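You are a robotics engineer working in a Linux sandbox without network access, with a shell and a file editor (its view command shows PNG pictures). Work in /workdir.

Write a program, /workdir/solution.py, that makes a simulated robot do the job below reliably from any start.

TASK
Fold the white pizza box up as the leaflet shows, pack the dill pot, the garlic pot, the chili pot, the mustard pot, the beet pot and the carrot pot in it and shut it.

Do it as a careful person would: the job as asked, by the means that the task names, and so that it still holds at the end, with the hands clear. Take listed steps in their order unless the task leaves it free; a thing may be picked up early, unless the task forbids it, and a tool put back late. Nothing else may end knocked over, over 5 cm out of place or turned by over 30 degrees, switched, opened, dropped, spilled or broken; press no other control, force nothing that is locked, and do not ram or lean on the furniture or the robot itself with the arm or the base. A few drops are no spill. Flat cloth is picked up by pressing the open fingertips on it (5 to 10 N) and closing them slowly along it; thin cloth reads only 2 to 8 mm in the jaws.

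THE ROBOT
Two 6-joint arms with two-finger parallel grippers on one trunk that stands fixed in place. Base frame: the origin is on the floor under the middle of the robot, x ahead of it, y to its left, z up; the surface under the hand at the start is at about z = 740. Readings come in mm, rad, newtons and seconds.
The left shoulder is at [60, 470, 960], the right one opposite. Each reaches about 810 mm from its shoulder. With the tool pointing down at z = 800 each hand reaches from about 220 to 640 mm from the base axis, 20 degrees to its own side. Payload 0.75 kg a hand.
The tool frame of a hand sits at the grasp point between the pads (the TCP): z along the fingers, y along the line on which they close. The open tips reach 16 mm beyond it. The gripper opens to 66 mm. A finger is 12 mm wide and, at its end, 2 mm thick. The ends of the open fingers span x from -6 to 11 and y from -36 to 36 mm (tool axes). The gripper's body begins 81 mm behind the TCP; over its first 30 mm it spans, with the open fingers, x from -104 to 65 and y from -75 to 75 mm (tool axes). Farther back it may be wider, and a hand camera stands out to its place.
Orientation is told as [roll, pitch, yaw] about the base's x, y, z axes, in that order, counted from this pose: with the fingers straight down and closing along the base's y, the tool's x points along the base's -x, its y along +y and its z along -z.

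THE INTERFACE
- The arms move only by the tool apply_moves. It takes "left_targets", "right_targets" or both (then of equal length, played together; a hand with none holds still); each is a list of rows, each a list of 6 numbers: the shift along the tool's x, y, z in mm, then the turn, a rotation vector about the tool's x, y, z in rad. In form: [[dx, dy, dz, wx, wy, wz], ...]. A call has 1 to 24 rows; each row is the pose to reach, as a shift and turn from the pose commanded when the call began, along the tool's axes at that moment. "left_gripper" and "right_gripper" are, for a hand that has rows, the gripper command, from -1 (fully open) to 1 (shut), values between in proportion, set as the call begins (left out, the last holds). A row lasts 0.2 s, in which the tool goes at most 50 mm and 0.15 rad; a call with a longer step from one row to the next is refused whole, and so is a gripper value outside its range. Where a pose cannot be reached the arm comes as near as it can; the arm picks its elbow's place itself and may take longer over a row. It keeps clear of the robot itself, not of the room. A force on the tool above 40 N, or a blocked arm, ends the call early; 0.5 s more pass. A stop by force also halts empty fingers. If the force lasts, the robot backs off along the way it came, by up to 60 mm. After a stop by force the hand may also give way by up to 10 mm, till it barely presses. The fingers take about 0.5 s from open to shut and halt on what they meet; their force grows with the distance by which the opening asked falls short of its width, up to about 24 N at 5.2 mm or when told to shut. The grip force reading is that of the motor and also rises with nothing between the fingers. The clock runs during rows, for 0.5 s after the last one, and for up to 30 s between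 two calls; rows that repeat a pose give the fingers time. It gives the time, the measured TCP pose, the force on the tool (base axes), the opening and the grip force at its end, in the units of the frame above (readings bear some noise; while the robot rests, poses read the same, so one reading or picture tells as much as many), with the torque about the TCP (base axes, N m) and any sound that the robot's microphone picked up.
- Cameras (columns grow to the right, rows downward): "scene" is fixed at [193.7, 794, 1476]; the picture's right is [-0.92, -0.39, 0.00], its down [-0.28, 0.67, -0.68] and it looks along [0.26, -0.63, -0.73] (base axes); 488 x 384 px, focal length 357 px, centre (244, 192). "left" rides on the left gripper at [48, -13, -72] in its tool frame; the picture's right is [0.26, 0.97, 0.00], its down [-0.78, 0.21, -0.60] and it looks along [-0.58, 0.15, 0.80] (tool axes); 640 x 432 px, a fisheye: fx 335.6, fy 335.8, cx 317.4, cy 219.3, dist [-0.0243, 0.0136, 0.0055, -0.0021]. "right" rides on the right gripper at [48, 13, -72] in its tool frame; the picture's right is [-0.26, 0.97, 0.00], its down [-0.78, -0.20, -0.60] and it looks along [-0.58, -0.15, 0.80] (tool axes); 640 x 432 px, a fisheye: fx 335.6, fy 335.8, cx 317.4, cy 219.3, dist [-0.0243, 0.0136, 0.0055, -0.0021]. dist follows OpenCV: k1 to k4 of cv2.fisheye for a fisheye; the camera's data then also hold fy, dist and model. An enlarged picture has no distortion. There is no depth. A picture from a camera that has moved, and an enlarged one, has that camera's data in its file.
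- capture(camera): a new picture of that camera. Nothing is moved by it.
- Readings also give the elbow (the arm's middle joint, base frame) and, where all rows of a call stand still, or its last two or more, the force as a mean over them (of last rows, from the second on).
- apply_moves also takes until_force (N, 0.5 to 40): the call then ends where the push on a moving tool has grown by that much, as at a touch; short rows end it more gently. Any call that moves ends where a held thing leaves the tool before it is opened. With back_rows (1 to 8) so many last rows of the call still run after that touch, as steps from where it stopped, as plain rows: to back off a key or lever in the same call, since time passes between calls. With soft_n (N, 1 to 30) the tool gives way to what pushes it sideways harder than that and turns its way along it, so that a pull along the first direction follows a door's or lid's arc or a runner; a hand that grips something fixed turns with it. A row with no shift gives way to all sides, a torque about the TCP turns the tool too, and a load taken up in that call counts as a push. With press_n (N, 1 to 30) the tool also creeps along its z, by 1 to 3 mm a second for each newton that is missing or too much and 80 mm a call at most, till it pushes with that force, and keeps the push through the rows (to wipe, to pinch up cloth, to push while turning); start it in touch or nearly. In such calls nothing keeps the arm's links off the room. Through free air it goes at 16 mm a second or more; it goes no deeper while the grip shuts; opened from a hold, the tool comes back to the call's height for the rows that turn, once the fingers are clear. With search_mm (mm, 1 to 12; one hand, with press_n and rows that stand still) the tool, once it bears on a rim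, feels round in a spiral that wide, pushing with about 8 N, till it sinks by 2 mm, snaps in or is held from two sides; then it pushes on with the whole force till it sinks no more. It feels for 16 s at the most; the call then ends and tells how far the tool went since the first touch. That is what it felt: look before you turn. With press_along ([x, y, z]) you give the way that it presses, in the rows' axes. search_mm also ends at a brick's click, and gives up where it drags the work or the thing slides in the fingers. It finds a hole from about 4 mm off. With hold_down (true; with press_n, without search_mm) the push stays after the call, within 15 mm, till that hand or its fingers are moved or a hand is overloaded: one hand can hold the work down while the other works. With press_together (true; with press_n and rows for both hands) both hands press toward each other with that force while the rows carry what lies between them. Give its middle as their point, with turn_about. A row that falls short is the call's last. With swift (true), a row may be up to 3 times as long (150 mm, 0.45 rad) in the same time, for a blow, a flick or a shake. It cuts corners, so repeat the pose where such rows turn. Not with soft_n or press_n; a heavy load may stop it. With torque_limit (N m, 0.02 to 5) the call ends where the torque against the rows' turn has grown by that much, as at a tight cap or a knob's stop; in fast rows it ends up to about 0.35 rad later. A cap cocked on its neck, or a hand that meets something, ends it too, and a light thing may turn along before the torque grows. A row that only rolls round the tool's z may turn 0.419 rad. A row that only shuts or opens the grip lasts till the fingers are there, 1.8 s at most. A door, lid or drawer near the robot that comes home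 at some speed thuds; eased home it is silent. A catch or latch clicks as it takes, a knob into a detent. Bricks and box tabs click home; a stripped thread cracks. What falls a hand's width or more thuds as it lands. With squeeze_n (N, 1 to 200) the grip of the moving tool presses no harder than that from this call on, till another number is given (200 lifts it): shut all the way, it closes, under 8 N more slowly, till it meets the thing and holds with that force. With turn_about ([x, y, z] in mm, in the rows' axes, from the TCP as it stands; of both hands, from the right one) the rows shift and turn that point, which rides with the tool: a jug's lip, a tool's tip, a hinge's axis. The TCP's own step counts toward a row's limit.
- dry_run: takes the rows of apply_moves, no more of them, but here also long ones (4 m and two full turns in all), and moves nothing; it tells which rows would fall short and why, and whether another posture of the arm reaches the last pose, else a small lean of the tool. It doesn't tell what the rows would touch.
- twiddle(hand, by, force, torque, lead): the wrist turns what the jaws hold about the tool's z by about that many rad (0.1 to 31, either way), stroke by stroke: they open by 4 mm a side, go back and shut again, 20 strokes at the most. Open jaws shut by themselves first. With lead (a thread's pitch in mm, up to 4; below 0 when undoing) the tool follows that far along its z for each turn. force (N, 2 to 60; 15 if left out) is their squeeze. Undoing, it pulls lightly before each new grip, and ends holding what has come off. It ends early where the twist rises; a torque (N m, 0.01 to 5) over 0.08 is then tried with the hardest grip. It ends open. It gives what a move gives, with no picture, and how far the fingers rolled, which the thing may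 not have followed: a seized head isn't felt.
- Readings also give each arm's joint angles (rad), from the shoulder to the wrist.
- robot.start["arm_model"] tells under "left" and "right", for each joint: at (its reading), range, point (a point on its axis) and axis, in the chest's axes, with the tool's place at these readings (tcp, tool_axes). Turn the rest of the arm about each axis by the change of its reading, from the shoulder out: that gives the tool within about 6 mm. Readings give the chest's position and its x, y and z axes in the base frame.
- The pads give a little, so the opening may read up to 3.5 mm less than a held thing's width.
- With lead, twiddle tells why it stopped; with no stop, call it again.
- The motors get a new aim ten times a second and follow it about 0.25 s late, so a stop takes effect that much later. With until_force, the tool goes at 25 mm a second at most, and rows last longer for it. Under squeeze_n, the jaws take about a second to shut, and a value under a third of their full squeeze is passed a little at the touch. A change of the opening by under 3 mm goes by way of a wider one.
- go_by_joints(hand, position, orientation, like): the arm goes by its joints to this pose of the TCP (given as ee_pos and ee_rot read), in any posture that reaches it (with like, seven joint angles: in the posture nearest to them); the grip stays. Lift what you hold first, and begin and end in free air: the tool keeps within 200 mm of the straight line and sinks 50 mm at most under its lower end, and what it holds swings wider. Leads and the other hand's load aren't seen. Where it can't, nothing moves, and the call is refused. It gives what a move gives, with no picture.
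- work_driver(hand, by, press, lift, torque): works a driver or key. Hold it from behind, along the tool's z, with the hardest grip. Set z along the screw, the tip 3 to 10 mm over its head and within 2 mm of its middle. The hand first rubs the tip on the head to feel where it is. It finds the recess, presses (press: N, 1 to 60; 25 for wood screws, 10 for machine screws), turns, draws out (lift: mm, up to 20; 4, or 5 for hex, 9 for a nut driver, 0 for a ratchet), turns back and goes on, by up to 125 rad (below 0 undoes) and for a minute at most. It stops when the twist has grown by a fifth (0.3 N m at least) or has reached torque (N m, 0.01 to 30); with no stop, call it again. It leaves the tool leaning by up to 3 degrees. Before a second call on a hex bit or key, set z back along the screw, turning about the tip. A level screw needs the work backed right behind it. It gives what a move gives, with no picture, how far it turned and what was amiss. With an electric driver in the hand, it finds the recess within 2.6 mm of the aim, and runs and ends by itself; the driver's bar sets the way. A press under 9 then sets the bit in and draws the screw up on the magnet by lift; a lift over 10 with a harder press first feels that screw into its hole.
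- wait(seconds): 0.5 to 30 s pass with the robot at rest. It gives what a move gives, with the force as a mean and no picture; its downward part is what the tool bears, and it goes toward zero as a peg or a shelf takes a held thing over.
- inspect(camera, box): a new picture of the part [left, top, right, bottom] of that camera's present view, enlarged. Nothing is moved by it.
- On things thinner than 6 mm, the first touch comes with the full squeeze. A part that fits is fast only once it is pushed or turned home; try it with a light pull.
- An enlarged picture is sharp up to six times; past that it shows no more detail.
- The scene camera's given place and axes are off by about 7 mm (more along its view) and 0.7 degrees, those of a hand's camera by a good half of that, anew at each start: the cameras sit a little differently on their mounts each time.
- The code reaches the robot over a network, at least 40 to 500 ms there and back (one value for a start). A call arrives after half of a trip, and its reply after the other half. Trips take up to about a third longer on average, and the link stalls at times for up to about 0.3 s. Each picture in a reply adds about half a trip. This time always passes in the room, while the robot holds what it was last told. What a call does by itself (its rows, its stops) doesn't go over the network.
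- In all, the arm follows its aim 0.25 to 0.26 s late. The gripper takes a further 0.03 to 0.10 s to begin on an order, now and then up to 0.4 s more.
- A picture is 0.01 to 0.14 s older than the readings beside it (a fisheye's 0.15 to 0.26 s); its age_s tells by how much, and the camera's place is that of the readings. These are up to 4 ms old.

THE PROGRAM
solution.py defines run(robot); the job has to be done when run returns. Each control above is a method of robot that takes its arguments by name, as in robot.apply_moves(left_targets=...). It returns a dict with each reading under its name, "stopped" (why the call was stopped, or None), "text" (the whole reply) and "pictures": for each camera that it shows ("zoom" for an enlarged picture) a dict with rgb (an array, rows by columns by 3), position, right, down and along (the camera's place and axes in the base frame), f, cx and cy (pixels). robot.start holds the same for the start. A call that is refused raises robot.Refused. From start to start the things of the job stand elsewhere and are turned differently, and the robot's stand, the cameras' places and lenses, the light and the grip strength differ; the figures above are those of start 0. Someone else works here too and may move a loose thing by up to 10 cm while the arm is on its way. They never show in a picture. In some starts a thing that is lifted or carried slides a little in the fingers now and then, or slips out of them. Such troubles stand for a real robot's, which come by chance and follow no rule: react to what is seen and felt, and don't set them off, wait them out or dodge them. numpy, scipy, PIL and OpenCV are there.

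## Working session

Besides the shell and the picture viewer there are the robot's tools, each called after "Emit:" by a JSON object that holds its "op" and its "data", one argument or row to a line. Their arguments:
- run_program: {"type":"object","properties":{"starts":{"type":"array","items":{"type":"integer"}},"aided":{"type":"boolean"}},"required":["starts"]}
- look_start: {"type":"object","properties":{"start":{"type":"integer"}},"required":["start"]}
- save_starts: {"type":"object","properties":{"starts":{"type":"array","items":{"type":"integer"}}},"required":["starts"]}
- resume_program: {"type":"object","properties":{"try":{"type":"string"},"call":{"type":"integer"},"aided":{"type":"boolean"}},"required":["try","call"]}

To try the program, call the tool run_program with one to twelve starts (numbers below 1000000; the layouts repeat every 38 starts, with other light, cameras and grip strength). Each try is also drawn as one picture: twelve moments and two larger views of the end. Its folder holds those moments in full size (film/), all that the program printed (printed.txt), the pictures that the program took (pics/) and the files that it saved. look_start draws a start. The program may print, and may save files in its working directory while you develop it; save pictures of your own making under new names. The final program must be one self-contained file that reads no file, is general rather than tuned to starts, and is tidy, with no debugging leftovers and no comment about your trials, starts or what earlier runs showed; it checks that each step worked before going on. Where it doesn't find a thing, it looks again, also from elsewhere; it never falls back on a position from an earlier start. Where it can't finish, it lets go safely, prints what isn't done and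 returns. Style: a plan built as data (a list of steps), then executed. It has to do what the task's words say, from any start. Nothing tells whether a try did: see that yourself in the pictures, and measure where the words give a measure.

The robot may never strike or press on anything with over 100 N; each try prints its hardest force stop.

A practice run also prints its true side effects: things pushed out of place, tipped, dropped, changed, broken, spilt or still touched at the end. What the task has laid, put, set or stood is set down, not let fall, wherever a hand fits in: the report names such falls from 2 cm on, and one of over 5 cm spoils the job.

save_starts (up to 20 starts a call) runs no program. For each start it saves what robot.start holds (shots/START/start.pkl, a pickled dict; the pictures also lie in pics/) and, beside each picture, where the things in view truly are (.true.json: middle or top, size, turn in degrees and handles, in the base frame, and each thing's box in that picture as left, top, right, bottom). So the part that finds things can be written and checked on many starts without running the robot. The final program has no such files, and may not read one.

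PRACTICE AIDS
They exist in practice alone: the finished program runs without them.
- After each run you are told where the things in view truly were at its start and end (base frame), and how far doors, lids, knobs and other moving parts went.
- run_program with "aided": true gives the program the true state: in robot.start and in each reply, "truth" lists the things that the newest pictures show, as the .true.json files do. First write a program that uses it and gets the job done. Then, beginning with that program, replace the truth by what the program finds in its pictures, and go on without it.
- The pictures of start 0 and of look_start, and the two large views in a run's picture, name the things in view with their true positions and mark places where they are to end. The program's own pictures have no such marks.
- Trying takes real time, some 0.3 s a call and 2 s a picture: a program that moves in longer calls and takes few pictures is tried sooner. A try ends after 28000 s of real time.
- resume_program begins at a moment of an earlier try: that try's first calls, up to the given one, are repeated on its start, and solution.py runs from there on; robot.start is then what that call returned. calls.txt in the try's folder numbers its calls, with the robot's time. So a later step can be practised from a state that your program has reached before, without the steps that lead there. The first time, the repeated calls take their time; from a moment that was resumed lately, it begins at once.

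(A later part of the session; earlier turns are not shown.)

```bash
cd /workdir; cat src/3_see.py src/3b_track.py
```

```text
# ---------------------------------------------------------------------------------------------------------- pictures

class Picture:
    """A picture with its camera's lens and pose."""

    def __init__(self, data):
        self.rgb = data['rgb']
        self.p = np.array(data['position'], float)
        u, _, v = np.linalg.svd(np.c_[data['right'], data['down'], data['along']])
        self.R = u @ v
        self.f = vec(data['f'], data.get('fy', data['f']))
        self.c = vec(data['cx'], data['cy']) - .5
        self.dist = data['dist'] if data.get('model') == 'fisheye' else None
        self.joints = None
        soft = cv2.GaussianBlur(self.rgb.astype('f4'), (0, 0), .7)
        red, blue, bright = soft[..., 0], soft[..., 2], soft.max(2)
        pale = (blue > .6 * red) & (bright > 90)
        white = np.percentile(blue[pale], 80) if pale.sum() > 200 else 180.0
        dark = cv2.morphologyEx((bright < .42 * white).astype('u1'), cv2.MORPH_OPEN, np.ones((7, 7)))
        self.dark = cv2.dilate(dark, np.ones((7, 7))).astype('f4')  # where the robot hides the scene
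        hidden = np.where(self.dark, np.nan, 0).astype('f4')
        self.card = hidden + np.maximum(blue - .35 * red, 0) / white  # high on white card, low on wood and cut edges
        self.neutral = hidden + np.clip((blue / (red + 5) - .5) / .2, 0, 1)

    def project(self, points, p=None, R=None):
        x = (points - (self.p if p is None else p)) @ (self.R if R is None else R)
        if self.dist is None:
            return self.c + self.f * x[..., :2] / np.maximum(x[..., 2:], 1)
        r = np.hypot(x[..., 0], x[..., 1]) + 1e-9
        t = np.arctan2(r, x[..., 2])
        return self.c + self.f * x[..., :2] * (t * np.polyval([*self.dist[::-1], 1], t * t) / r)[..., None]


def sample(image, uv, fill=0):
    if not uv.size:
        return np.zeros(uv.shape[:-1] + image.shape[2:])
    flat = np.asarray(uv, 'f4').reshape(len(uv), -1, 2)
    out = cv2.remap(image.astype('f4', copy=False), flat[..., 0], flat[..., 1], cv2.INTER_LINEAR, borderValue=fill)
    return out.reshape(uv.shape[:-1] + image.shape[2:])


# The outlines of the open fingertips in the left camera, about their usual pixels.
FINGERTIPS = [(vec(213, 141), np.array([[-48.1, -7.1], [1.7, -15.6], [-1.7, 15.6], [-20.7, 52.9]]), 1),
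              (vec(419.5, 191), np.array([[44.7, 11.1], [6.3, -13.0], [-6.3, 13.0], [1.0, 52.4]]), -1)]


def find_fingertips(pic, side):
    bright = cv2.GaussianBlur(pic.rgb.astype('f4').max(2), (0, 0), .7)
    contrast = np.log(bright + 20)

    def mirrored(uv):
        return uv if side == 'left' else uv * [-1, 1] + [2 * pic.c[0], 0]

    tips = []
    for usual, shape, turn in FINGERTIPS:
        points = np.concatenate([a + np.outer(np.linspace(.12, .88, 12), b - a) for a, b in zip(shape, shape[1:])])
        along = np.diff(shape, axis=0)
        outward = np.repeat(turn * along[:, ::-1] * [1, -1] / norm(along)[:, None], 12, axis=0)
        grid = usual + np.mgrid[-28:29, -28:29].reshape(2, -1, 1).transpose(1, 2, 0)
        outside, inside = (sample(contrast, mirrored(grid + points + k * outward)) for k in (2, -2))
        tip = grid[np.minimum(outside - inside, .7).mean(1).argmax(), 0]
        steps = np.arange(-5, 5.1, .5)
        for spread in (2, .8, .8):
            profile = sample(bright, mirrored((tip + points)[:, None] + outward[:, None] * steps[:, None]))
            rise = np.maximum(profile[:, 2:] - profile[:, :-2], 0) ** 2
            offset = rise @ steps[1:-1] / (rise.sum(1) + 1e-6)
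            weight = np.minimum(rise.max(1) / 300, 1) / (1 + (offset / spread) ** 2)
            tip = tip + np.linalg.solve(outward.T @ (outward * weight[:, None]) + 1e-3 * np.eye(2),
                                        outward.T @ (weight * offset))
        tips.append(mirrored(tip))
    return np.array(tips)


# ------------------------------------------------------------------------------------------------------ seeing the box

# Points at which white card should end in a picture, and the directions across the edge, in space and in pixels.
Outline = namedtuple('Outline', 'slab point across uv step weight')


def outline(box, pic):
    frames = box.frames()
    R, p = (np.array([frames[name][i] for name in SLABS]) for i in (0, 1))
    eye = np.einsum('sj,sjk->sk', pic.p - p, R)
    slab, point, outward = RIMS[:, 0].astype(int), RIMS[:, 1:4], RIMS[:, 4:]
    sight = eye[slab] - point
    above, beside = eye[slab, 2] - CARD / 2, (sight * outward).sum(1)
    near = (above > 0) == (point[:, 2] > 0)
    weight = np.hypot(above, beside)
    across = (abs(above)[:, None] * outward - np.outer(beside * np.sign(above), UP)) / weight[:, None]
    weight /= norm(sight)
    point = np.einsum('njk,nk->nj', R[slab], point) + p[slab]
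    uv = pic.project(point)
    use = (near | (beside > 0)) & (sample(pic.dark, uv, 1) < .3)
    slab, point, across, uv, weight, near = (a[use] for a in (slab, point, across, uv, weight, near))
    across = np.einsum('njk,nk->nj', R[slab], across)

    # Cast a ray on either side of each point, to see what the picture should show there.
    margin = across * norm(point - pic.p)[:, None] / 200
    rays = (np.r_[point - margin, point + margin] - pic.p).astype('f4')
    height = PLANES[..., 3] - np.einsum('skj,sj->sk', PLANES[..., :3], eye)
    normals = (np.einsum('sij,skj->ski', R, PLANES[..., :3]) / height[..., None]).astype('f4')
    nearness, behind = normals @ rays.T, np.float32(2 ** 30) * (height > 0)[..., None]
    entering = nearness + behind
    enter, leave = entering.min(1), (nearness + (behind - 2 ** 30)).max(1)
    enter *= enter > np.maximum(leave, 0)
    first, hit = enter.argmax(0), enter.max(0) > 0
    plane = entering[first, :, np.arange(len(rays))].argmin(1)
    white, own = (hit * PLANES[first, plane, 4]).reshape(2, -1), (hit & (first == np.tile(slab, 2))).reshape(2, -1)
    sign = (white[0] - white[1]) * np.where(near, own.any(0), own[0] & (abs(PLANES[first, plane, 2])[:len(slab)] < .5))
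    slab, point, across, uv, weight = (a[sign != 0] for a in (slab, point, across * sign[:, None], uv, weight))
    return Outline(slab, point, across, uv, pic.project(point + across) - uv, weight)


def measure(pic, edges, reach):
    """How far each edge lies from where it is expected (mm), and how plainly it shows (0 to 1)."""
    scale = norm(edges.step)
    offset, strength = find_card_edges(pic, edges.uv, edges.step / scale[:, None], reach)
    return offset / scale, strength


def find_card_edges(pic, uv, outward, reach):
    steps = np.arange(-reach - 2, reach + 2.1, .5)
    card = sample(pic.card, uv[:, None] + outward[:, None] * steps[:, None], np.nan)
    drop = np.nan_to_num(card[:, :-4] - card[:, 4:])
    before, mid, after = drop[:, :-2], drop[:, 1:-1], drop[:, 2:]
    contrast = np.nan_to_num(mid / (card[:, :-6] + card[:, 6:] + .1))
    strength = np.clip((contrast - .1) / .25, 0, 1) * ((mid >= before) & (mid > after) & (before > 0) & (after > 0))
    at = np.arange(len(uv)), (strength / (1 + (steps[3:-3] / reach) ** 2)).argmax(1)
    offset = steps[3:-3][at[1]] + .25 * (before[at] - after[at]) / np.minimum(before[at] - 2 * mid[at] + after[at], -1e-6)
    return np.clip(offset, -reach, reach), strength[at]


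def agreement(box, pics, tolerance=2.5):
    """How many more of the expected edges show in the pictures than by chance, and how many are expected."""
    found = expected = 0
    for pic in pics:
        edges = outline(box, pic)
        offset, strength = measure(pic, edges, 5)
        found += edges.weight @ (strength / (1 + (offset / tolerance) ** 4))
        expected += edges.weight.sum()
    return found - .35 * expected, expected


def search_pose(box, pics, reach, turn, step=4, without=()):
    """The box shifted and turned to where its outline fits best."""
    shifts = np.arange(-reach, reach + 1, step)
    shifts = np.array(list(product(shifts, shifts, [0])), 'f4')
    turns = np.arange(-turn, turn + .1, step * .6)
    score = -1e-5 * ((shifts ** 2).sum(1) + 9 * turns[:, None] ** 2)
    for pic in pics:
        edges = outline(box, pic)
        use = np.flatnonzero(~CARRIED[edges.slab][:, [HINGES.index(name) for name in without]].any(1))[::2]
        for k, angle in enumerate(turns):
            points = (edges.point[use] - box.centre) @ rot_z(angle).T + box.centre
            margin = pic.project(points + step * edges.across[use] @ rot_z(angle).T) - pic.project(points)
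            uv = pic.project(points + shifts[:, None])
            drop = sample(pic.neutral, uv - margin, np.nan) - sample(pic.neutral, uv + margin, np.nan)
            score[k] += np.nan_to_num(drop - .2) @ edges.weight[use]
    k, i = np.unravel_index(score.argmax(), score.shape)
    return Box(box.centre + shifts[i], box.yaw + turns[k], box.angle)


# Two hinges that fold together are searched as one: how much of their total falls to the first.
PAIRS = {'inner wall': ('wall top', (0, 100, 140, 180), (0, 6, 15, 82)),
         'lid': ('back wall', (0, 14, 57, 106, 150, 181), (0, 16, 42, 51, 80, 88))}


def search_hinge(box, pics, name):
    """The box with the angle at this hinge that fits best, and by how much that beats any far different angle."""
    if name in PAIRS:
        first, totals, shares = PAIRS[name]
        angles = np.r_[box.total(first, name), np.arange(-2, 184, 1 if name == 'lid' else 3)]
        boxes = [box.bent((first, name), (share, a - share)) for a, share in zip(angles, np.interp(angles, totals, shares))]
    else:
        angles = np.r_[box.angle[name], np.arange(-3, 108, 3)]
        boxes = [box.bent([name], [a]) for a in angles]
    boxes[0] = box
    unlikely = abs(angles - angles[0]) / 40 + np.clip(.7 * angles[0] - angles, 0, 30) / 3  # a crease stays bent
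    score = np.array([agreement(other, pics)[0] for other in boxes]) - unlikely
    best = score.argmax()
    return boxes[best], score[best] - score[abs(angles - angles[best]) > 25].max()


def leeway(box, moved):
    """How far the box may be from what is known of it: its shift (x, y, z), its turn and each hinge's angle."""
    return vec(50, 50, 1.5, 20, *(20 if name in moved and name != 'wall top' else .3 if R[2, 2] > .99 else 3.5
                                  for name, (R, _) in list(box.frames().items())[1:]))


def sensitivity(box, edges, pivot):
    """How each edge moves with each of these, when the box turns about `pivot`."""
    frames = [(*frame, PANELS[name]) for name, frame in box.frames().items()][1:]
    axes = np.array([UP] + [R @ level(panel.facing - 90) for R, _, panel in frames])
    pivots = np.array([pivot] + [R @ vec(*panel.hinge, CARD / 2) + p for R, p, panel in frames])
    turning = np.radians(np.cross(edges.point[:, None] - pivots, edges.across[:, None]) * axes).sum(2)
    turning[:, 1:] *= CARRIED[edges.slab]
    return np.c_[edges.across, turning]


def doubt_left(box, pics, moved, pivot):
    """How uncertain the place of `pivot` and the hinges that moved would be after pictures from these poses."""
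    known = np.diag(leeway(box, moved) ** -2)
    for pic in pics:
        edges = outline(box, pic)
        J = sensitivity(box, edges, pivot)
        known += J.T * edges.weight * np.minimum(norm(edges.step), 1.4) ** 2 / 3 @ J
    doubt = np.sqrt(np.diag(np.linalg.inv(known)))
    return doubt[:2].max() + 2 * doubt[3] + sum(doubt[4 + HINGES.index(name)] for name in moved) / 6


def refine(box, prior, pics, moved, pivot, reaches=(9, 6, 4, 3)):
    """Fit the pose and the angles to the edges nearby. Returns the box and how uncertain the place of `pivot` is."""
    start, x, spread = box, vec(0, 0, 0, 0, *box.angle.values()), leeway(box, moved)
    usual = vec(0, 0, 0, 0, *((box if name in moved else prior).angle[name] for name in HINGES))
    for reach in reaches:
        rows = []
        for pic in pics:
            edges = outline(box, pic)
            offset, strength = measure(pic, edges, reach)
            rows.append(np.c_[sensitivity(box, edges, pivot), offset, strength * edges.weight])
        rows, change = np.concatenate(rows), np.zeros(len(x))
        J, offset, weight = rows[:, :-2], rows[:, -2], rows[:, -1]
        for scale in (reach / 2, reach / 3, reach / 4, reach / 4):
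            weighted = J.T * weight / (1 + ((offset - J @ change) / scale) ** 2) / 1.2 ** 2
            covariance = np.linalg.inv(weighted @ J + np.diag(spread ** -2))
            change = covariance @ (weighted @ offset + (usual - x) / spread ** 2)
        x += change
        box = Box(pivot + rot_z(x[3]) @ (start.centre - pivot) + x[:3], start.yaw + x[3], zip(HINGES, x[4:]))
    box.centre[2] = prior.centre[2]
    return box, np.sqrt(np.diag(covariance)[:2].max())


def track(box, pics, moved, pivot):
    """The box as pictures show it, and how sure that is: 1 or more is certain, under 0.5 is a mere guess."""
    span = (40, 9.6) if len(pics) < 3 else (108, 25.2, 6)
    starts = [search_pose(box, pics, *span, without=without) for without in dict.fromkeys([(), moved])]
    if moved and moved[0] != 'back wall' and box.total(*moved) < 60:
        starts += [search_pose(box.bent(moved[-1:], [angle]), pics, *span) for angle in (48, 74)]
    options = []
    for k, start in enumerate(starts):
        if all(norm(start.centre - other.centre) > 5 for other in starts[:k]):
            guess = refine(start, box, pics, moved, pivot, (9, 5))[0].bent(moved, [box.angle[name] for name in moved])
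            margins = []
            for name in moved:
                if name not in ('wall top', 'back wall'):
                    guess, margin = search_hinge(guess, pics, name)
                    margins.append(margin)
            guess, doubt = refine(guess, box, pics, moved, pivot)
            options.append((*agreement(guess, pics), guess, doubt, margins))
    found, expected, guess, doubt, margins = max(options, key=lambda option: option[0])
    margins += [(found - other[0]) / 2 for other in options if norm(other[2].centre - guess.centre) > 6]
    track.info = found, expected, doubt, margins
    return guess, min(found / (.27 * expected + 3), 1 / doubt, .5 + min(margins, default=9) / 8)


def fit_flat(pic, box):
    """Match the flat blank with the camera's pose left free: points of the blank, their pixels and normals; or None."""
    box, pic = search_pose(box, [pic], 60, 10.8, 6), copy(pic)
    for reach in (16, 12, 8, 5, 3, 3):
        edges = outline(box, pic)
        offset, strength = measure(pic, edges, reach)
        scale = norm(edges.step)
        J, change = np.c_[edges.across, np.cross(edges.point - box.centre, edges.across)] * scale[:, None], np.zeros(6)
        for _ in range(4):
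            miss = offset * scale - J @ change
            weighted = J.T * strength / (max(.5, reach / 5) ** 2 + miss ** 2)
            change = np.linalg.solve(weighted @ J + np.diag([.001] * 3 + [400] * 3), weighted @ (offset * scale))
        back = rot(-change[3:])
        pic.p, pic.R = box.centre + back @ (pic.p - box.centre - change[:3]), back @ pic.R
    found = strength > .5
    fit_flat.info = (found & (abs(miss) < 1)).sum(), len(found)
    if (found & (abs(miss) < 1)).sum() < .55 * len(found) + 10:
        return None
    return box.local(edges.point[found]), (edges.uv + edges.step * offset[:, None])[found], (edges.step / scale[:, None])[found]


def find_blank(pic):
    """The flat blank, wherever it lies within the arms' reach; or None."""
    box = search_pose(Box(vec(430, 190, TABLE), 0), [pic], 200, 60, 10)
    return search_pose(box, [pic], 18, 7.2, 6) if fit_flat(pic, box) else None


# ---------------------------------------------------------------------------------------- seeing the pots and the table

# The colour of each pot's rim against its label, as logarithms: red over green, green over blue, and red.
POTS = {'dill pot': (-.3, .35, -.9), 'garlic pot': (-.15, -.35, -.95), 'chili pot': (.9, .03, -.25),
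        'mustard pot': (.2, .8, -.1), 'beet pot': (.5, -.3, -.6), 'carrot pot': (.55, .5, -.08)}
POT_RADIUS, POT_HEIGHT, LABEL_RADIUS = 21, 25, 17


def table_grid(step, z):
    """Points over the table; rows run along x and columns along y."""
    x, y = np.mgrid[190:800:step, -440:760:step]
    return np.dstack([x, y, np.full(x.shape, z)]).astype(float)


def find_pots(pic, box):
    """The pots whose lids a picture shows from above: a white label within a coloured rim."""
    rgb = np.where(pic.dark[..., None], np.nan, pic.rgb).astype('f4')
    pale = rgb.min(2)
    grid = table_grid(2, TABLE + POT_HEIGHT)
    spokes = np.array([level(a) for a in range(0, 360, 15)])
    flat = np.pad(np.log(sample(pale, pic.project(grid), np.nan) + 25), 10, constant_values=np.nan)
    score = np.zeros(grid.shape[:2])
    for spoke in spokes:
        inner, outer = (flat[i:, j:][:len(grid), :grid.shape[1]] for r in (7, 10) for i, j, _ in [np.rint(10 + r * spoke).astype(int)])
        score += np.nan_to_num(np.clip(inner - outer, -.4, .4)) / len(spokes)
    near = norm((grid - pic.p)[..., :2]) < 1.3 * (pic.p[2] - grid[..., 2])
    seen = {}
    find_pots.info = []
    for top in grid[(score > .17) & (score == ndimage.maximum_filter(score, 9)) & near]:
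        top = top + CARD * UP * in_box(box, top)
        radii = np.arange(11, 23, .5)
        for spread in (3, 1.5, 1):
            profile = sample(pale, pic.project(top + spokes[:, None] * radii[:, None]), np.nan)
            drop = np.nan_to_num((profile[:, :-4] - profile[:, 4:]) / (np.nanmax(profile) + 1))
            offset = radii[2:-2][(drop / (1 + ((radii[2:-2] - LABEL_RADIUS) / 4) ** 2)).argmax(1)] - LABEL_RADIUS
            shown = np.isfinite(profile[:, 8:]).all(1)
            weight = shown * (drop.max(1) > .1) / (1 + (offset / spread) ** 2)
            top = top + np.linalg.solve(spokes.T * weight @ spokes + .1 * np.eye(3), spokes.T @ (weight * offset))
        on_rim = shown & (drop.max(1) > .1) & (abs(offset) < 1.6)
        if on_rim.sum() < max(14, .85 * shown.sum()):
            continue
        label, rim = (np.nanmedian(sample(rgb, pic.project(top + r * spokes[on_rim])), 0) for r in (13.5, 19.2))
        red, green, blue = np.log((rim + 1) / (label + 1))
        colour = vec(red - green, green - blue, red)
        miss, name = min((norm(colour - usual), name) for name, usual in POTS.items())
        find_pots.info.append((top, colour, miss, on_rim.sum()))
        if miss < .4 and miss - on_rim.sum() / 50 < seen.get(name, (1,))[0]:
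            seen[name] = miss - on_rim.sum() / 50, vec(*top[:2], box.centre[2] + CARD * in_box(box, top))
    return {name: p for name, (_, p) in seen.items()}


def free_run(pic,box): return 0
def is_bare(pics,spots): return np.ones(len(spots),bool)
```

```bash
cd /workdir; cat src/4_arms.py src/7_plan.py
```

```text
# ---------------------------------------------------------------------------------------------------------- the arms

class Arm:
    """One arm. It corrects for the joints' offsets, friction and softness."""

    def __init__(self, bot, side):
        self.bot, self.side = bot, side
        self.offsets, self.mount = np.zeros(6), MOUNT[side]
        self.lag_up = np.radians([.12, .6, .55, .1, .35, .15])
        self.lag_down = np.radians([.12, 1.15, .5, .25, .45, .15])
        self.aim = self.travel = self.lens = None
        self.command, self.direction, self.adrift = self.reading(), np.zeros(6), False

    def rebase(self):
        """After a stop the robot counts from where the tool stands."""
        self.command, self.direction, self.adrift = self.reading(), np.zeros(6), True

    def value(self, name):
        return np.array(self.bot.last[f'{self.side}_{name}'])

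    def reading(self):
        return self.value('ee_pos'), Rotation.from_euler('xyz', self.value('ee_rot')).as_matrix() @ POINTING_DOWN

    def opening(self):
        return float(self.value('opening'))

    def grip_force(self):
        return float(self.value('gripper_force'))

    def pressing(self):
        return self.value('contact_force')[2]

    def joints(self):
        told, solved = np.delete(self.value('joint angles'), 2), inverse(self.side, *self.reading())
        return told if solved is None or abs(solved - told).max() > .02 else (told + solved) / 2

    def pose(self):
        return forward(self.side, self.joints() + self.offsets)[:2]

    def tip(self, finger=0):
        p, R = self.pose()
        return p + R @ (TIP + [0, finger * self.opening() / 2, 0])

    def solve(self, p, R):
        q = inverse(self.side, p, R)
        if q is None or np.maximum(q - self.offsets - JOINT_HIGH, JOINT_LOW - q + self.offsets).max() > .04:
            raise Trouble(f'the {self.side} hand cannot reach there')
        return np.clip(q - self.offsets, JOINT_LOW + .002, JOINT_HIGH - .002)

    def joint_path(self, start, way, step, turn, by_joints):
        path = []
        for (p0, R0), (p1, R1) in zip([start] + way, way):
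            if by_joints:
                q0, q1 = self.solve(p0, R0), self.solve(p1, R1)
                n = max(abs(q1 - q0) @ [600, 600, 450, 0, 200, 0] / step, abs(q1 - q0).max() / turn)
                path += list(np.linspace(q0, q1, int(n) + 2)[1:])
            else:
                w = log_rot(R0.T @ R1)
                n = max(1, int(np.ceil(max(norm(p1 - p0) / step, norm(w) / turn))))
                path += [self.solve(p0 + (p1 - p0) * i / n, R0 @ rot(w * i / n)) for i in range(1, n + 1)]
        return path

    def go(self, *way, width=None, step=35, turn=.13, by_joints=False, mode='fresh', push=None, finger=0, **options):
        """Move through poses. `push` is a force for a fingertip to exert.

        Mode 'fresh' starts from the measured pose and 'free' also learns the friction. 'track' goes on from the last
        aim, and 'hold' does so without changing the allowance for friction.
        """
        fresh = mode in ('fresh', 'free')
        start = self.pose() if fresh else self.aim
        q = self.joints() if fresh else self.solve(*start)
        path = self.joint_path(start, list(way), step, turn, by_joints)
        self.aim, self.travel = way[-1], path[-1] - (path[-3] if len(path) > 2 else self.joints())
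        poses = []
        for goal in path:
            moving = (abs(goal - q) > (.0007 if fresh else .002)) & (mode != 'hold')
            self.direction, q = np.where(moving, np.sign(goal - q), self.direction), np.where(moving, goal, q)
            command = goal + self.lag_up * (self.direction > 0) - self.lag_down * (self.direction < 0)
            if push is not None:
                command += strain(self.side, goal, push, finger * self.opening() / 2)
            command = np.clip(command, JOINT_LOW + .002, JOINT_HIGH - .002)
            command[2] = max(command[2], .21)
            poses.append(forward(self.side, command)[:2])
        stop = self.send(poses, width, **options)
        if mode == 'free' and not stop:
            self.learn()
        return stop

    def send(self, poses, width=None, **options):
        """Play commanded poses, with the jaws told to `width`. Returns why the robot stopped early, if it did."""
        rows = []
        for (p0, R0), (p1, R1) in zip([self.command] + poses, poses):
            w = log_rot(R0.T @ R1)
            n = int(max(norm(p1 - p0) / 48, norm(w) / .145)) + 1
            rows += [(p0 + (p1 - p0) * i / n, R0 @ rot(w * i / n)) for i in range(1, n + 1)]
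        if width is not None:
            options[f'{self.side}_gripper'] = float(np.clip(1 - width / 33, -1, 1))
        for first in range(0, len(rows), 24):
            part, (p0, R0) = rows[first:first + 24], self.command
            options[f'{self.side}_targets'] = [[*(R0.T @ (p - p0)), *log_rot(R0.T @ R)] for p, R in part]
            reply = self.bot.last = self.bot.robot.apply_moves(**options)
            self.command = part[-1]
            self.bot.clicks += reply['text'].count('click')
            if reply['stopped'] or 'out of reach' in reply['text']:
                for arm in (self.bot.left, self.bot.right) if reply['stopped'] else (self,):
                    arm.rebase()
                if 'would meet' in reply['text']:
                    raise Trouble('the robot is in its own way')
                return reply['stopped'] or 'out of reach'
        return None

    def learn(self):
        """Update how far each joint trails its command."""
        command = inverse(self.side, *self.command)
        if command is not None:
            lag = command - self.joints()
            self.lag_up += .4 * (self.travel > .01) * (np.clip(lag, -.01, .035) - self.lag_up)
            self.lag_down += .4 * (self.travel < -.01) * (np.clip(-lag, -.01, .035) - self.lag_down)

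    def to(self, *way, within=.7, tries=4, **options):
        """Move through free air and correct until the tool is at the last pose."""
        if self.go(*way, mode='free', **options):
            raise Trouble(f'the {self.side} hand met something')
        p, R = way[-1]
        goal = self.solve(p, R)
        for _ in range(tries):
            now, axes = self.pose()
            command = inverse(self.side, *self.command)
            if command is None or (norm(now - p) < within and norm(log_rot(axes @ R.T)) < .008):
                return
            error = goal - self.joints()
            off = abs(error) > [.0008, .0008, .001, .003, .002, .004]
            reversing = off & (np.sign(error) != self.direction)
            lag = .85 * np.where(error > 0, self.lag_up, -self.lag_down)
            command = np.where(reversing, goal + lag, command + off * error)
            self.direction = np.where(off, np.sign(error), self.direction)
            pose = forward(self.side, np.clip(command, JOINT_LOW, JOINT_HIGH))[:2]
            if norm(pose[0] - self.command[0]) > 45:
                return
            self.send([pose])

    def jaws(self, width, rows=3, **options):
        return self.send([self.command] * rows, width, **options)

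    def rise(self, height):
        """Lift the fingertips straight up to at least this height above the table."""
        p, R = self.pose()
        lift = TABLE + height - min(self.tip(1)[2], self.tip(-1)[2])
        if lift > 8:
            inward = level(bearing(SHOULDER[self.side] - p)) * (15 if room(self.side, p + lift * UP, R) < .1 else 0)
            self.go((p + lift * UP + inward, R))

    def raised(self, p, R, height):
        """A pose above this one, drawn toward the shoulder if need be; or None."""
        inward = level(bearing(SHOULDER[self.side] - p))
        options = (vec(*p[:2], max(p[2], TABLE + height)) + k * inward for k in (0, 30, 60, 90))
        return next(((at, R) for at in options if room(self.side, at, R) > .2), None)

    def way_to(self, p, R):
        """Poses that lead to this one without brushing the box or the other arm."""
        other = self.bot.left if self is self.bot.right else self.bot.right
        things = balls(other.side, *other.pose(), other.opening()) + [0, 0, 0, 10]
        if self.bot.box:
            things = np.r_[things, self.bot.box.balls()]
        here, options = self.pose(), []
        for height in (0, 150, 210, 280, 340):
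            way = [self.raised(*here, height), self.raised(p, R, height), (p, R)] if height else [(p, R)]
            if all(way):
                path = [self.joints()] + self.joint_path(here, way, 25, .2, True)
                gaps = [gap(things, balls(self.side, *forward(self.side, q + self.offsets)[:2], self.opening()))
                        for q in path]
                options.append((min(gaps), -height, way))
                if min(gaps) > min(12, gaps[0], gaps[-1]) - 2:
                    return way
        return max(options)[2]

    def swing(self, p, R, **options):
        """Go to a pose in free air by the joints."""
        if self.adrift:
            here, axes = self.command = self.reading()
            self.adrift = False
            with suppress(self.bot.robot.Refused):
                self.bot.last = self.bot.robot.go_by_joints(
                    hand=self.side, position=here.tolist(), like=self.value('joint angles').tolist(),
                    orientation=Rotation.from_matrix(axes @ POINTING_DOWN).as_euler('xyz').tolist())
        if self.go(*self.way_to(p, R), by_joints=True, mode='free', **options):
            raise Trouble(f'the {self.side} hand met something')

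    def park(self):
        s = 1 if self.side == 'left' else -1
        p = vec(330, s * 320, TABLE + 280)
        if norm(self.pose()[0] - p) > 30:
            self.rise(75)
            self.swing(p, tool(-s * 20), width=66, squeeze_n=200)

    def camera(self, joints, offsets=None, mount=None):
        p, R = forward(self.side, joints + (self.offsets if offsets is None else offsets))[:2]
        at, axes = mount or self.mount
        return p + R @ at, R @ axes

    def picture(self):
        """A picture from the resting hand, with the corrected camera pose."""
        self.jaws(None, 1)
        pic = Picture(self.bot.robot.capture(camera=self.side)['pictures'][self.side])
        at, axes = MOUNT[self.side]
        R = pic.R @ axes.T
        pic.joints = inverse(self.side, pic.p - R @ at, R)
        pic.p, pic.R = self.camera(pic.joints)
        return pic

    def picture_from(self, options):
        """A picture from the cheapest of these poses."""
        if not options:
            raise Trouble('there is no view of that place')
        self.rise(75)
        self.swing(*min(options, key=lambda option: option[0])[1:], width=66, squeeze_n=200)
        return self.picture()

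    def foresee(self, p, R):
        """The camera as it would stand at this tool pose, with the part of its view that the fingers hide."""
        pic = copy(self.lens)
        pic.p, pic.R = p + R @ self.mount[0], R @ self.mount[1]
        return pic

    def calibrate(self, views, box, move_box):
        """Fit the joint offsets, the camera mount and maybe the blank's pose to views of the flat blank."""
        views = [(pic, *fit) for pic in views for fit in [fit_flat(pic, box)] if fit]
        if len(views) < 3:
            raise Trouble(f'the {self.side} camera does not see the blank well enough')
        self.lens = copy(views[0][0])
        self.lens.dark = np.median([view[0].dark for view in views], 0)
        seen_tips = np.median([find_fingertips(view[0], self.side) for view in views], 0)
        tips = TIP + np.outer([-1, 1] if self.side == 'left' else [1, -1], [0, 32.9, 0])
        spread = vec(1.5, 1, 1, 1.5, 2, 3, 3, 3, 3, .4, .4, .4, *([60, 60, 1.5, 8] if move_box else [.3, .3, .3, .1]))
        at, axes = MOUNT[self.side]

        def unpack(x):
            mount = at + x[6:9], rot(np.radians(x[9:12])) @ axes
            return np.radians(x[:6]), mount, box.centre + x[12:15], box.yaw + x[15]

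        def errors(x):
            offsets, mount, centre, yaw = unpack(x)
            out = [x / spread, (views[0][0].project(tips, *mount) - seen_tips).ravel() / .7]
            for pic, model, pixels, outward in views:
                uv = pic.project(centre + model @ rot_z(yaw).T, *self.camera(pic.joints, offsets, mount))
                r = ((uv - pixels) * outward).sum(1)
                out.append(r / (1 + (r / .7) ** 2) ** .25 / 1.2)
            return np.concatenate(out)

        self.offsets, self.mount, centre, yaw = unpack(least_squares(errors, np.zeros(16)).x)
        if move_box:
            box.centre, box.yaw = centre, yaw


class Bot:
    """The robot and what it knows of the job."""

    def __init__(self, robot):
        self.robot, self.last = robot, robot.start
        self.left, self.right = Arm(self, 'left'), Arm(self, 'right')
        self.box = None
        self.last_look = (0, 0), ()
        self.pots = {}
        self.free_to = None  # the y up to which the table is bare beyond the lid
        self.table_views = []
        self.finished = set()
        self.clicks = self.retries = 0

    def wait(self, seconds):
        self.last = self.robot.wait(seconds=seconds)
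        self.clicks += self.last['text'].count('click')

    def viewpoints(self, arm, target, heading, height):
        """Tool poses that hold the camera above a point, or as nearly as may be, and how far each is from that."""
        home, card = level(bearing(SHOULDER[arm.side] - target)), self.box and self.box.balls()
        for turn in range(-150, 181, 30):
            R = tool(heading + turn)
            for back in range(0, 330, 15):
                p = target + height * UP + 70 * R[:, 0] - R @ arm.mount[0] + back * home
                if room(arm.side, p, R) > .6 and p[0] > 230:
                    if not self.box or gap(card, balls(arm.side, p, R, 66)) > 20:
                        yield abs(turn) + back, p, R
                    break

    def view(self, arm, target, heading, height):
        """Take a picture of a place from above."""
        return arm.picture_from(list(self.viewpoints(arm, target, heading, height)))

    def look(self, at=(0, 0), moved=(), heading=None, height=215):
        """Update the box's pose and the hinges that `moved`. Take the most telling view, and more until it is certain."""
        arm, box, pics = self.left, self.box, []
        heading = bearing(-arm.pose()[1][:, 0]) if heading is None else heading
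        pivot, inward = box.at(*at), box.at(0, 60) - box.at(*at)
        self.last_look = at, moved
        for higher in (0, 25, 130, 150, 60):
            options = []
            for target in (pivot, pivot + inward * min(1, 55 / (norm(inward) + 1))):
                for detour, p, R in self.viewpoints(arm, target, heading, height + higher):
                    pic = arm.foresee(p, R)
                    if all(pic.R[:, 2] @ other.R[:, 2] < .93 for other in pics):
                        options.append((doubt_left(box, pics + [pic], moved, pivot) + detour / 600, p, R))
            pics.append(arm.picture_from(options))
            guess, sureness = track(box, pics, moved, pivot)
            if sureness >= 1 - .12 * (len(pics) - 1):
                box.centre, box.yaw, box.angle = guess.centre, guess.yaw, guess.angle
                return pics[-1]
        raise Trouble('the box cannot be made out')

# ---------------------------------------------------------------------------------------------------------- the plan

def locate_blank(bot):
    """Find the blank, and calibrate the left hand on it."""
    pics = [Picture(data) for data in bot.robot.start['pictures'].values()]
    for target, heading in ((vec(430, 220, TABLE), 0), (vec(430, 120, TABLE), -60), (vec(430, 350, TABLE), 40)):
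        pics.append(bot.view(bot.left, target, heading, 400))
        bot.box = find_blank(pics)
        if bot.box:
            break
    else:
        return False
    box, arm, views = bot.box, bot.left, []
    for y, turn, tilt, height in ((40, 0, 15, 230), (150, 80, 20, 170), (-30, 150, 10, 150), (60, -70, 25, 150),
                                  (-20, -140, 5, 190)):
        target = box.at(0, y)
        ahead = bearing(target - SHOULDER['left'])
        R = tool(ahead + turn, -tilt)
        sight = R @ CAMERA_AXES[:, 2]
        for back in range(0, 260, 20):
            p = target + sight * height / sight[2] - R @ CAMERA_AT - back * level(ahead)
            p[0] = np.clip(p[0], 260, box.centre[0] + 40)
            if room('left', p, R) > .6:
                arm.swing(p, R, width=66)
                views.append(arm.picture())
                break
    arm.calibrate(views, box, True)
    return True


def measure_room(bot):
    """See how far the table is bare beyond the lid."""
    end = max(bot.box.at(0, 353)[1], 480)
    bot.free_to = free_run(bot.view(bot.left, vec(430, end + 30, TABLE), 90, 330), bot.box)
    return bot.free_to > 440


def calibrate_right(bot):
    """Calibrate the right hand on the same blank, so that both hands agree."""
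    box, arm, views = bot.box, bot.right, []
    bot.left.park()
    at, axes = MOUNT['right']
    for y, turn, elevation, roll, distance in ((-60, 0, 45, 0, 280), (-90, 35, 40, -30, 260), (-40, -25, 55, 40, 260),
                                               (-100, 10, 35, -60, 250), (-80, -10, 40, 60, 240)):
        target = box.at(0, y)
        for k in range(12):
            side, rise = bearing(SHOULDER['right'] - target) + turn * (1 - k / 14), max(25, elevation - 2.5 * k)
            sight, across = -cos(rise) * level(side) - sin(rise) * UP, level(side - 90)
            R = np.c_[across, np.cross(sight, across), sight] @ rot_z(roll) @ rot_x(-10) @ axes.T
            p = target - sight * (distance + 15 * k) - R @ at
            if room('right', p, R) > .7 and p[2] > TABLE + 90:
                arm.swing(p, R, width=66)
                views.append(arm.picture())
                break
    arm.calibrate(views, box, False)
    return True


Step = namedtuple('Step', 'text action arguments tries', defaults=((), 3))
PLAN = [
    Step('find the blank', locate_blank),
    Step('measure the room on the table', measure_room),
    Step('calibrate the right hand', calibrate_right),
    Step('move pots out of the way', clear_way, tries=5),
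    Step('fold up one side wall', raise_side, tries=4),
    Step('fold up the other side wall', raise_side, tries=4),
    Step('fold in the right front ear', fold_ear, ('right', 'front')),
    Step('fold in the left front ear', fold_ear, ('left', 'front')),
    Step('fold in the right back ear', fold_ear, ('right', 'back')),
    Step('fold in the left back ear', fold_ear, ('left', 'back')),
    Step('crease the inner wall', crease_inner_wall),
    Step('fold up the front wall', raise_front),
    Step('roll the inner wall over until its tabs click', roll_front, tries=4),
    Step('fold up the right lid wing', raise_lid_flap, ('right lid wing',)),
    Step('fold up the left lid wing', raise_lid_flap, ('left lid wing',)),
    Step('fold up the lid flap', raise_lid_flap, ('lid flap',)),
    Step('fold up the back wall and the lid', raise_lid),
    Step('pack the six pots', pack_pots, tries=8),
    Step('shut the lid', shut_lid),
]


def let_go(bot):
    """Open the hands and draw them clear of the work."""
    for arm in (bot.right, bot.left):
        try:
            p, R = arm.pose()
            if p[2] < TABLE + 240:
                arm.go(*[(p + 3 * UP, R)] * 3, width=min(66, arm.opening() + 20), squeeze_n=200)
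                away = [p + 3 * UP - 50 * R[:, 2], p + 40 * UP - 25 * R[:, 2], p + 60 * UP]
                arm.go((max(away, key=lambda at: min(room(arm.side, at, R), .3)), R), step=12)
                arm.rise(110)
            arm.park()
        except (Trouble, bot.robot.Refused) as trouble:
            print(f'The {arm.side} hand is not clear: {trouble}')


def attempt(bot, step):
    """Do a step; after a failure let go, look at the box afresh and try again."""
    for bot.retries in range(step.tries):
        try:
            if bot.retries and bot.free_to:
                bot.look((0, 40), HINGES, 0, 380)
            if step.action(bot, *step.arguments):
                return True
            print(f'Not yet done: {step.text}')
        except (Trouble, bot.robot.Refused) as trouble:
            print(f'Trouble ({step.text}): {trouble}')
        let_go(bot)
    return False


def run(robot):
    bot = Bot(robot)
    for k, step in enumerate(PLAN):
        if not attempt(bot, step):
            print('Not done: ' + '; '.join(rest.text for rest in PLAN[k:]))
            return
    let_go(bot)
    print('The box is folded, packed and shut.')
```

```bash
cd /workdir; sed -n 1,340p src/5_fold.py
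```

```text
# ----------------------------------------------------------------------------------------------------------- folding

class Site:
    """A hinge at which the left hand works. Its x axis points across the hinge, toward the flap.

    The inner finger is planted on the card and holds it down while the outer finger works the flap. A pose is given
    by the inner fingertip, the lean that lifts the outer finger, the jaws' width and a swivel about the vertical.
    """

    STROKE = (((-13, 0, 3), -3, 66), ((-13, 0, 3), 44, 45), ((-40, 0, 3), 30, 20), ((-13, 0, 90), 0, 66))

    def __init__(self, bot, hinge, facing, moved=(), keys=STROKE, flips=(1, -1)):
        self.bot, self.arm, self.box = bot, bot.left, bot.box
        self.hinge, self.facing, self.moved, self.keys, self.flips = hinge, facing, moved, keys, flips
        self.down = self.outward = self.swivel = 0
        self.spot = None
        self.home = self.box.centre.copy()
        self.choose_posture()

    def choose_posture(self):
        """Choose which finger is the inner one and how the tool tilts along the hinge."""
        self.origin, self.axes = self.box.at(*self.hinge), rot_z(self.box.yaw + self.facing)
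        options = []
        for self.flip, self.tilt in product(self.flips, (0, 10, -10, 18, -18, 25, -25)):
            free = min(room('left', *self.pose(*key)) for key in self.keys)
            roll = abs(inverse('left', *self.pose(*self.keys[0]))[5]) if free > 0 else 0
            options.append((min(free, 1) - abs(self.tilt) / 40 - roll / 30, free, self.flip, self.tilt))
        _, self.free, self.flip, self.tilt = max(options)

    def look(self, height=215):
        self.bot.look(self.hinge, self.moved, bearing(-self.pose(*self.keys[0])[1][:, 0]), height)
        self.choose_posture()

    def pose(self, tip, lean, width, swivel=None):
        m = self.axes @ rot_z(self.swivel if swivel is None else swivel) @ rot_y(-lean) @ rot_x(self.tilt)
        across, along = self.flip * m[:, 0], -m[:, 2]
        R = np.c_[np.cross(across, along), across, along]
        corner = 2 * max(0, sin(lean)) + 5.5 * abs(sin(self.tilt))
        return self.origin + self.axes @ vec(*tip) + corner * UP + m[:, 0] * width / 2 - R @ TIP, R

    def tip(self):
        return (self.arm.tip(-self.flip) - self.origin) @ self.axes

    def here(self, z=3):
        return vec(*self.tip()[:2], z)

    def lean(self):
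        return np.degrees(np.arcsin(self.flip * self.arm.pose()[1][2, 1]))

    def holding(self):
        return self.arm.grip_force() > 5

    def press(self, tip, lean, width=None, rows=1, mode='track', again=True, pull=0, jaws=None, **options):
        """Move while the inner finger presses down."""
        pose = self.pose(tip, lean, self.arm.opening() if width is None else width)
        for _ in range(3):
            push = pull - self.down * UP - self.outward * self.axes[:, 0]
            stop = self.arm.go(*[pose] * rows, width=jaws, mode=mode, push=push, finger=-self.flip, **options)
            if not stop or not again:
                return stop
            mode = 'fresh'
            self.down *= .75 if 'force' in stop else 1
        return stop

    def regulate(self, force, gain=.4):
        """Bring the push toward the force wanted."""
        if not self.bot.last['stopped']:
            self.down += gain * (force - self.arm.pressing())
        self.down = np.clip(self.down, force - 9, force + 6)

    def slide_jaws(self, lean, width, force, step=7):
        """Move the outer finger while the inner one stays planted."""
        start = self.arm.opening()
        if abs(width - start) < 3.2:  # the gripper would go there by way of a wider opening
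            return
        for w in np.linspace(start, width, max(1, int(np.ceil(abs(width - start) / step))) + 1)[1:]:
            self.regulate(force, .3)
            self.press(self.spot, lean, w, jaws=w)

    def hover(self, tip, lean, width, z=80):
        self.arm.rise(min(z, 80))
        self.arm.swing(*self.pose((tip[0], tip[1], z), lean, width), width=width, squeeze_n=200)

    def plant(self, tip, lean, width, force=9):
        self.spot, self.down, self.outward = vec(*tip), 0, 0
        self.arm.to(self.pose(self.spot + 5 * UP, lean, width), step=15, width=width, squeeze_n=200)
        self.arm.go(self.pose(tip, lean, width), step=2)
        self.down = .45 * force
        self.press(tip, lean, width, mode='hold')
        if self.tip()[2] > 11:
            raise Trouble('the finger did not come down on the card')

    def leave(self, *way):
        """Lift off through poses given from the planted spot."""
        self.down = 0
        self.arm.go(*[self.pose(self.spot + shift, lean, width) for shift, lean, width in way])

    def stroke(self, angle, inset, width):
        """Squeeze the flap's edge and lean, which breaks its crease.

        Returns True if the edge slid up the outer finger instead; the inner finger then stays planted.
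        """
        arm = self.arm
        self.plant((-inset, 0, 3), -2.5, width)
        self.regulate(10)
        self.press((.5 - inset, 0, 3), -2.5, width - 6, 3, 'hold', jaws=width - 12, squeeze_n=7)
        width, tip = arm.opening(), self.here()
        self.down, self.outward = 18, 4
        arm.go(self.pose(tip, -4.4, width), self.pose(tip, -2.4, width), mode='track', finger=-self.flip,
               push=-self.down * UP - self.outward * self.axes[:, 0])
        self.outward = 7
        self.regulate(22)
        self.press(tip, -2.4, width, 3, 'hold', jaws=width - 20, squeeze_n=16)
        if angle > 14 and arm.opening() < width - 14:
            self.spot, self.down, self.outward = self.here(), min(self.down, 18), 0
            return True
        for lean in (4, 14, 24, 34, 44):
            self.regulate(22)
            if not self.press(self.here(), lean, again=False, turn=.06) and not self.holding():
                break
        if self.holding():
            self.bot.wait(8)
        self.release()
        return False

    def release(self):
        """Open, draw the box back to where it lay and lift off."""
        back = self.spot + (self.home - self.box.centre) @ self.axes
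        self.spot, self.down, self.outward, lean = self.here(), min(self.down, 8), 0, self.lean()
        self.press(self.spot, lean, mode='hold')
        self.slide_jaws(lean, 66, 9, 30)
        way = (back - self.here()) * [1, 1, 0]
        if norm(way) > 5:
            self.regulate(9)
            self.press(self.here() + way * min(1, 28 / norm(way)), lean, 66, mode='fresh', step=12,
                       pull=3 * self.axes @ way / norm(way))
        self.spot = self.here()
        self.leave(((0, 0, 12), lean, 66), ((8, 0, 55), 0, 66))

    def lift_flap(self, length):
        """Get the outer finger behind the flap, with the inner one planted at the hinge."""
        for _ in range(8):
            angle = self.box.total(*self.moved)
            width = min(66, length * cos(max(0, angle - 6)) + 18)
            self.hover((-13, 0), -3, width, 70)
            if angle > 38:
                self.plant((-10, 0, 3), -1, width, 25)
                self.down = 18
                self.slide_jaws(0, width - 14, 18)
                return
            if self.stroke(angle, 13, width):
                return
            self.look()
        raise Trouble('the flap does not come up')

    def clamp(self, most):
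        """Pinch the flap upright and lean it inward."""
        self.press(self.spot, -2, squeeze_n=200)
        if self.arm.opening() > 30:
            self.slide_jaws(-2, 26, 17, 10)
        self.press(self.spot, 8)
        self.slide_jaws(8, 3, 17, 10)
        self.press(self.spot, 8, 2, 2, 'hold', jaws=0)
        for lean in (.6 * most, most):
            self.regulate(16)
            self.press(self.spot, lean, 2, turn=.08)
        self.bot.wait(5)
        self.down = 12
        self.press(self.spot, 4, 2)
        self.slide_jaws(4, 50, 9, 25)
        self.leave(((0, 0, 5), 4, 50))

    def overbend(self, length, angle):
        """Bend the standing flap well past upright, so that it springs back only to about upright."""
        def width_for(inset):
            return (inset * sin(angle) + 1.5 + 1.5 * cos(angle)) / sin(angle - 28)

        inset = min(40, 59 - length * cos(self.box.total(*self.moved)))
        self.hover((-inset, 0), 1, 66, 70)
        self.plant((-inset, 0, 3), 1, 66, 25)
        self.down = 20
        self.slide_jaws(3, inset + 12, 20, 12)
        self.press(self.spot, 28, turn=.08)
        self.slide_jaws(28, width_for(inset) + 6, 20)
        inset = -self.tip()[0]
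        self.slide_jaws(28, width_for(inset) + 1, 20)
        self.bot.wait(15)
        self.down = 15
        self.slide_jaws(28, inset + 8, 14, 8)
        self.press(self.spot, 8)
        self.slide_jaws(8, 66, 8, 20)
        self.leave(((0, 0, 77), 8, 66))


Flap = namedtuple('Flap', 'hinge facing length hinges bend stands lean', defaults=(42,))
FLAPS = {'left side': Flap((-86.5, 0), 180, 47.9, ('left side',), 152, 80),
         'right side': Flap((86.5, 0), 0, 47.9, ('right side',), 152, 80),
         'inner wall': Flap((0, -144), -90, 47.5, ('wall top', 'inner wall'), 150, 76),
         'left lid wing': Flap((-82.3, 240), 180, 39.5, ('left lid wing',), 155, 87),
         'right lid wing': Flap((82.3, 240), 0, 39.5, ('right lid wing',), 155, 87),
         'lid flap': Flap((0, 311), 90, 42.3, ('lid flap',), 132, 60)}


def flap_site(bot, name):
    flap = FLAPS[name]
    return Site(bot, flap.hinge, flap.facing, flap.hinges)


def stand_flap(bot, name):
    """Fold a flat flap up so that it stays up."""
    flap, site = FLAPS[name], flap_site(bot, name)
    site.look()
    if bot.box.total(*flap.hinges) < 56:
        site.lift_flap(flap.length)
        site.clamp(flap.lean)
        site.look()
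    for more in (0, 5, 10):
        angle = bot.box.total(*flap.hinges)
        if not 50 < angle < flap.stands:
            break
        if settle_box(bot):
            site.look()
        site.overbend(flap.length, flap.bend + more)
        site.look()
    return bot.box.total(*flap.hinges) > flap.stands - 4


def work_pose(bot, reach=372, farthest=225, nearest=165):
    """Where both hands work well on a box that extends this far toward the lid's end."""
    y = min(max(bot.box.centre[1], nearest), bot.free_to - reach, farthest)
    x = np.interp(y, (105, 165, 225), (374, 403, 415))
    return vec(x, y, bot.box.centre[2]), np.interp(y, (105, 165), (-12, -6))


def drag_blank(bot, goal):
    """Press on the flat base and draw it along."""
    site = Site(bot, (0, 20), -90, keys=(((0, 0, 3), 3, 20),))
    site.hover((0, 0), 3, 20)
    site.plant((0, 0, 3), 3, 20)
    site.regulate(8)
    way = goal - bot.box.centre
    site.press(site.spot + way @ site.axes, 3, 20, mode='fresh', step=12, pull=3 * way / norm(way))
    site.spot = site.here()
    site.leave(((0, 0, 77), 3, 20))
    bot.box.centre = goal
    bot.look()


def move_box(bot, goal, yaw):
    """Pinch a standing side wall and slide the box to a pose."""
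    box, arm = bot.box, bot.left
    options = []
    for (name, m), along, heading, tilt in product(SIDES.items(), (0, -45, 45), (90, -90), (0, 12, -12, 24, -24)):
        if box.angle[name] > 60:
            held = vec(m * (86.5 + 24 * cos(box.angle[name])), along, 25)
            way = []
            for u in (0, .5, 1):
                turned = box.yaw + u * (yaw - box.yaw)
                R = tool(turned + heading, tilt)
                way.append((box.centre + u * (goal - box.centre) + rot_z(turned) @ held - R @ TIP, R))
            free = min(room('left', p + lift * UP, R) for p, R in way for lift in (0, 60))
            rolls = [inverse('left', *pose)[5] for pose in way] if free > 0 else [0]
            if np.ptp(rolls) < 3:
                options.append((min(free, 1) - abs(tilt) / 60 - abs(along) / 200 - abs(rolls[0]) / 30, way))
    way = max(options, key=lambda option: option[0])[1]
    p, R = way[0]
    arm.rise(75)
    arm.swing(p + 55 * UP, R, width=44, squeeze_n=200)
    arm.to(way[0], step=15, within=1.5)
    arm.jaws(0, 4)
    if not 1 < arm.opening() < 8:
        raise Trouble('the side wall is not in the fingers')
    stop = arm.go(*[(p + UP, R) for p, R in way[1:]], step=12, turn=.06)
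    if not stop:
        arm.to(way[-1], within=2, tries=1)
        box.centre, box.yaw = goal, yaw
    arm.jaws(30)
    bot.look(height=330 if box.total('back wall', 'lid') > 10 else 215)
    if norm(goal - box.centre) > 20 or abs(yaw - box.yaw) > 8:
        raise Trouble('the box did not follow the hand')


def settle_box(bot, *limits):
    """Bring the box to its work pose, once a side wall stands. Returns whether it was moved."""
    box, (goal, yaw) = bot.box, work_pose(bot, *limits)
    if max(box.angle[name] for name in SIDES) < 60 or (norm(goal - box.centre) < 17 and abs(yaw - box.yaw) < 6):
        return False
    move_box(bot, goal, yaw)
    return True


def raise_side(bot):
    """Stand up the side wall that is easier to reach among those still down."""
    settle_box(bot)
    todo = [name for name in SIDES if name not in bot.finished]
    name = max(todo, key=lambda n: min(flap_site(bot, n).free, 1.5) - abs(flap_site(bot, n).tilt) / 20)
    if flap_site(bot, name).free < .7 and len(todo) == 2:
        drag_blank(bot, work_pose(bot)[0])
    if stand_flap(bot, name):
        bot.finished.add(name)
    return name in bot.finished


# Each pass plants the inner finger, then sweeps the outer one round it behind the ear. Points count from the ear's
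# hinge, along the unfolded ear and inward; the sweep is given as (angle of the ear, distance from its hinge).
EarPass = namedtuple('EarPass', 'below plant start sweep unwind seconds')
EAR_PASSES = [EarPass(36, (7, 48), (24, -15.8), ((0, 22), (18, 25), (38, 36), (58, 45), (75, 48)), 0, 8),
              EarPass(66, (-23, 23), (40, 5), ((55, 26), (80, 26), (105, 29), (127, 32)), -28, 8),
              EarPass(77, (-41, 27), (25, 25), ((90, 32), (112, 35), (128, 38), (139, 41)), -8, 15)]
# The back ears have to stay square, or the back wall jams under them.
SQUARE_PASS = EarPass(86, (-45, 16), (20, 22), ((90, 24), (112, 25), (130, 28), (143, 33), (150, 38)), 0, 15)


def ear_site(bot, side, end, ear_pass):
    """The site of a pass at an ear, where its finger is planted, and the swivel and width along its sweep."""
    m, n = SIDES[f'{side} side'], 1 if end == 'back' else -1
    outer = [vec(*ear_pass.start, 0)] + [r * level(e) + 1.5 * level(e - 90) for e, r in ear_pass.sweep]
    sweep = [(m * n * bearing(d), min(66, norm(d))) for d in outer - vec(*ear_pass.plant, 0)]
    spot = vec(ear_pass.plant[0], m * n * ear_pass.plant[1], 3)
    keys = [(spot, 2, width, swivel) for swivel, width in sweep]
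    return Site(bot, (m * 86.5, n * 88.2), 90 * n, (f'{side} {end} ear',), keys), spot, sweep


def fold_ear(bot, side, end):
    """Swing an ear in, past square, so that it stays in."""
    settle_box(bot)
    name, passes = f'{side} {end} ear', EAR_PASSES if end == 'front' else EAR_PASSES[:2] + [SQUARE_PASS]
    ear_site(bot, side, end, EAR_PASSES[0])[0].look()
    for _ in range(5):
        ear_pass = next((p for p in passes if bot.box.angle[name] < p.below), None)
        if ear_pass is None:
            break
        if ear_site(bot, side, end, ear_pass)[0].free < .35:
            move_box(bot, bot.box.centre + [-20, 0, 0], bot.box.yaw)
        site, spot, sweep = ear_site(bot, side, end, ear_pass)
        site.swivel = sweep[0][0]
        outside = spot + 7 * level(site.swivel)
        site.hover(outside, 1.5, 66)
        bot.left.go(site.pose(outside + 12 * UP, 1.5, 66), step=15)
```

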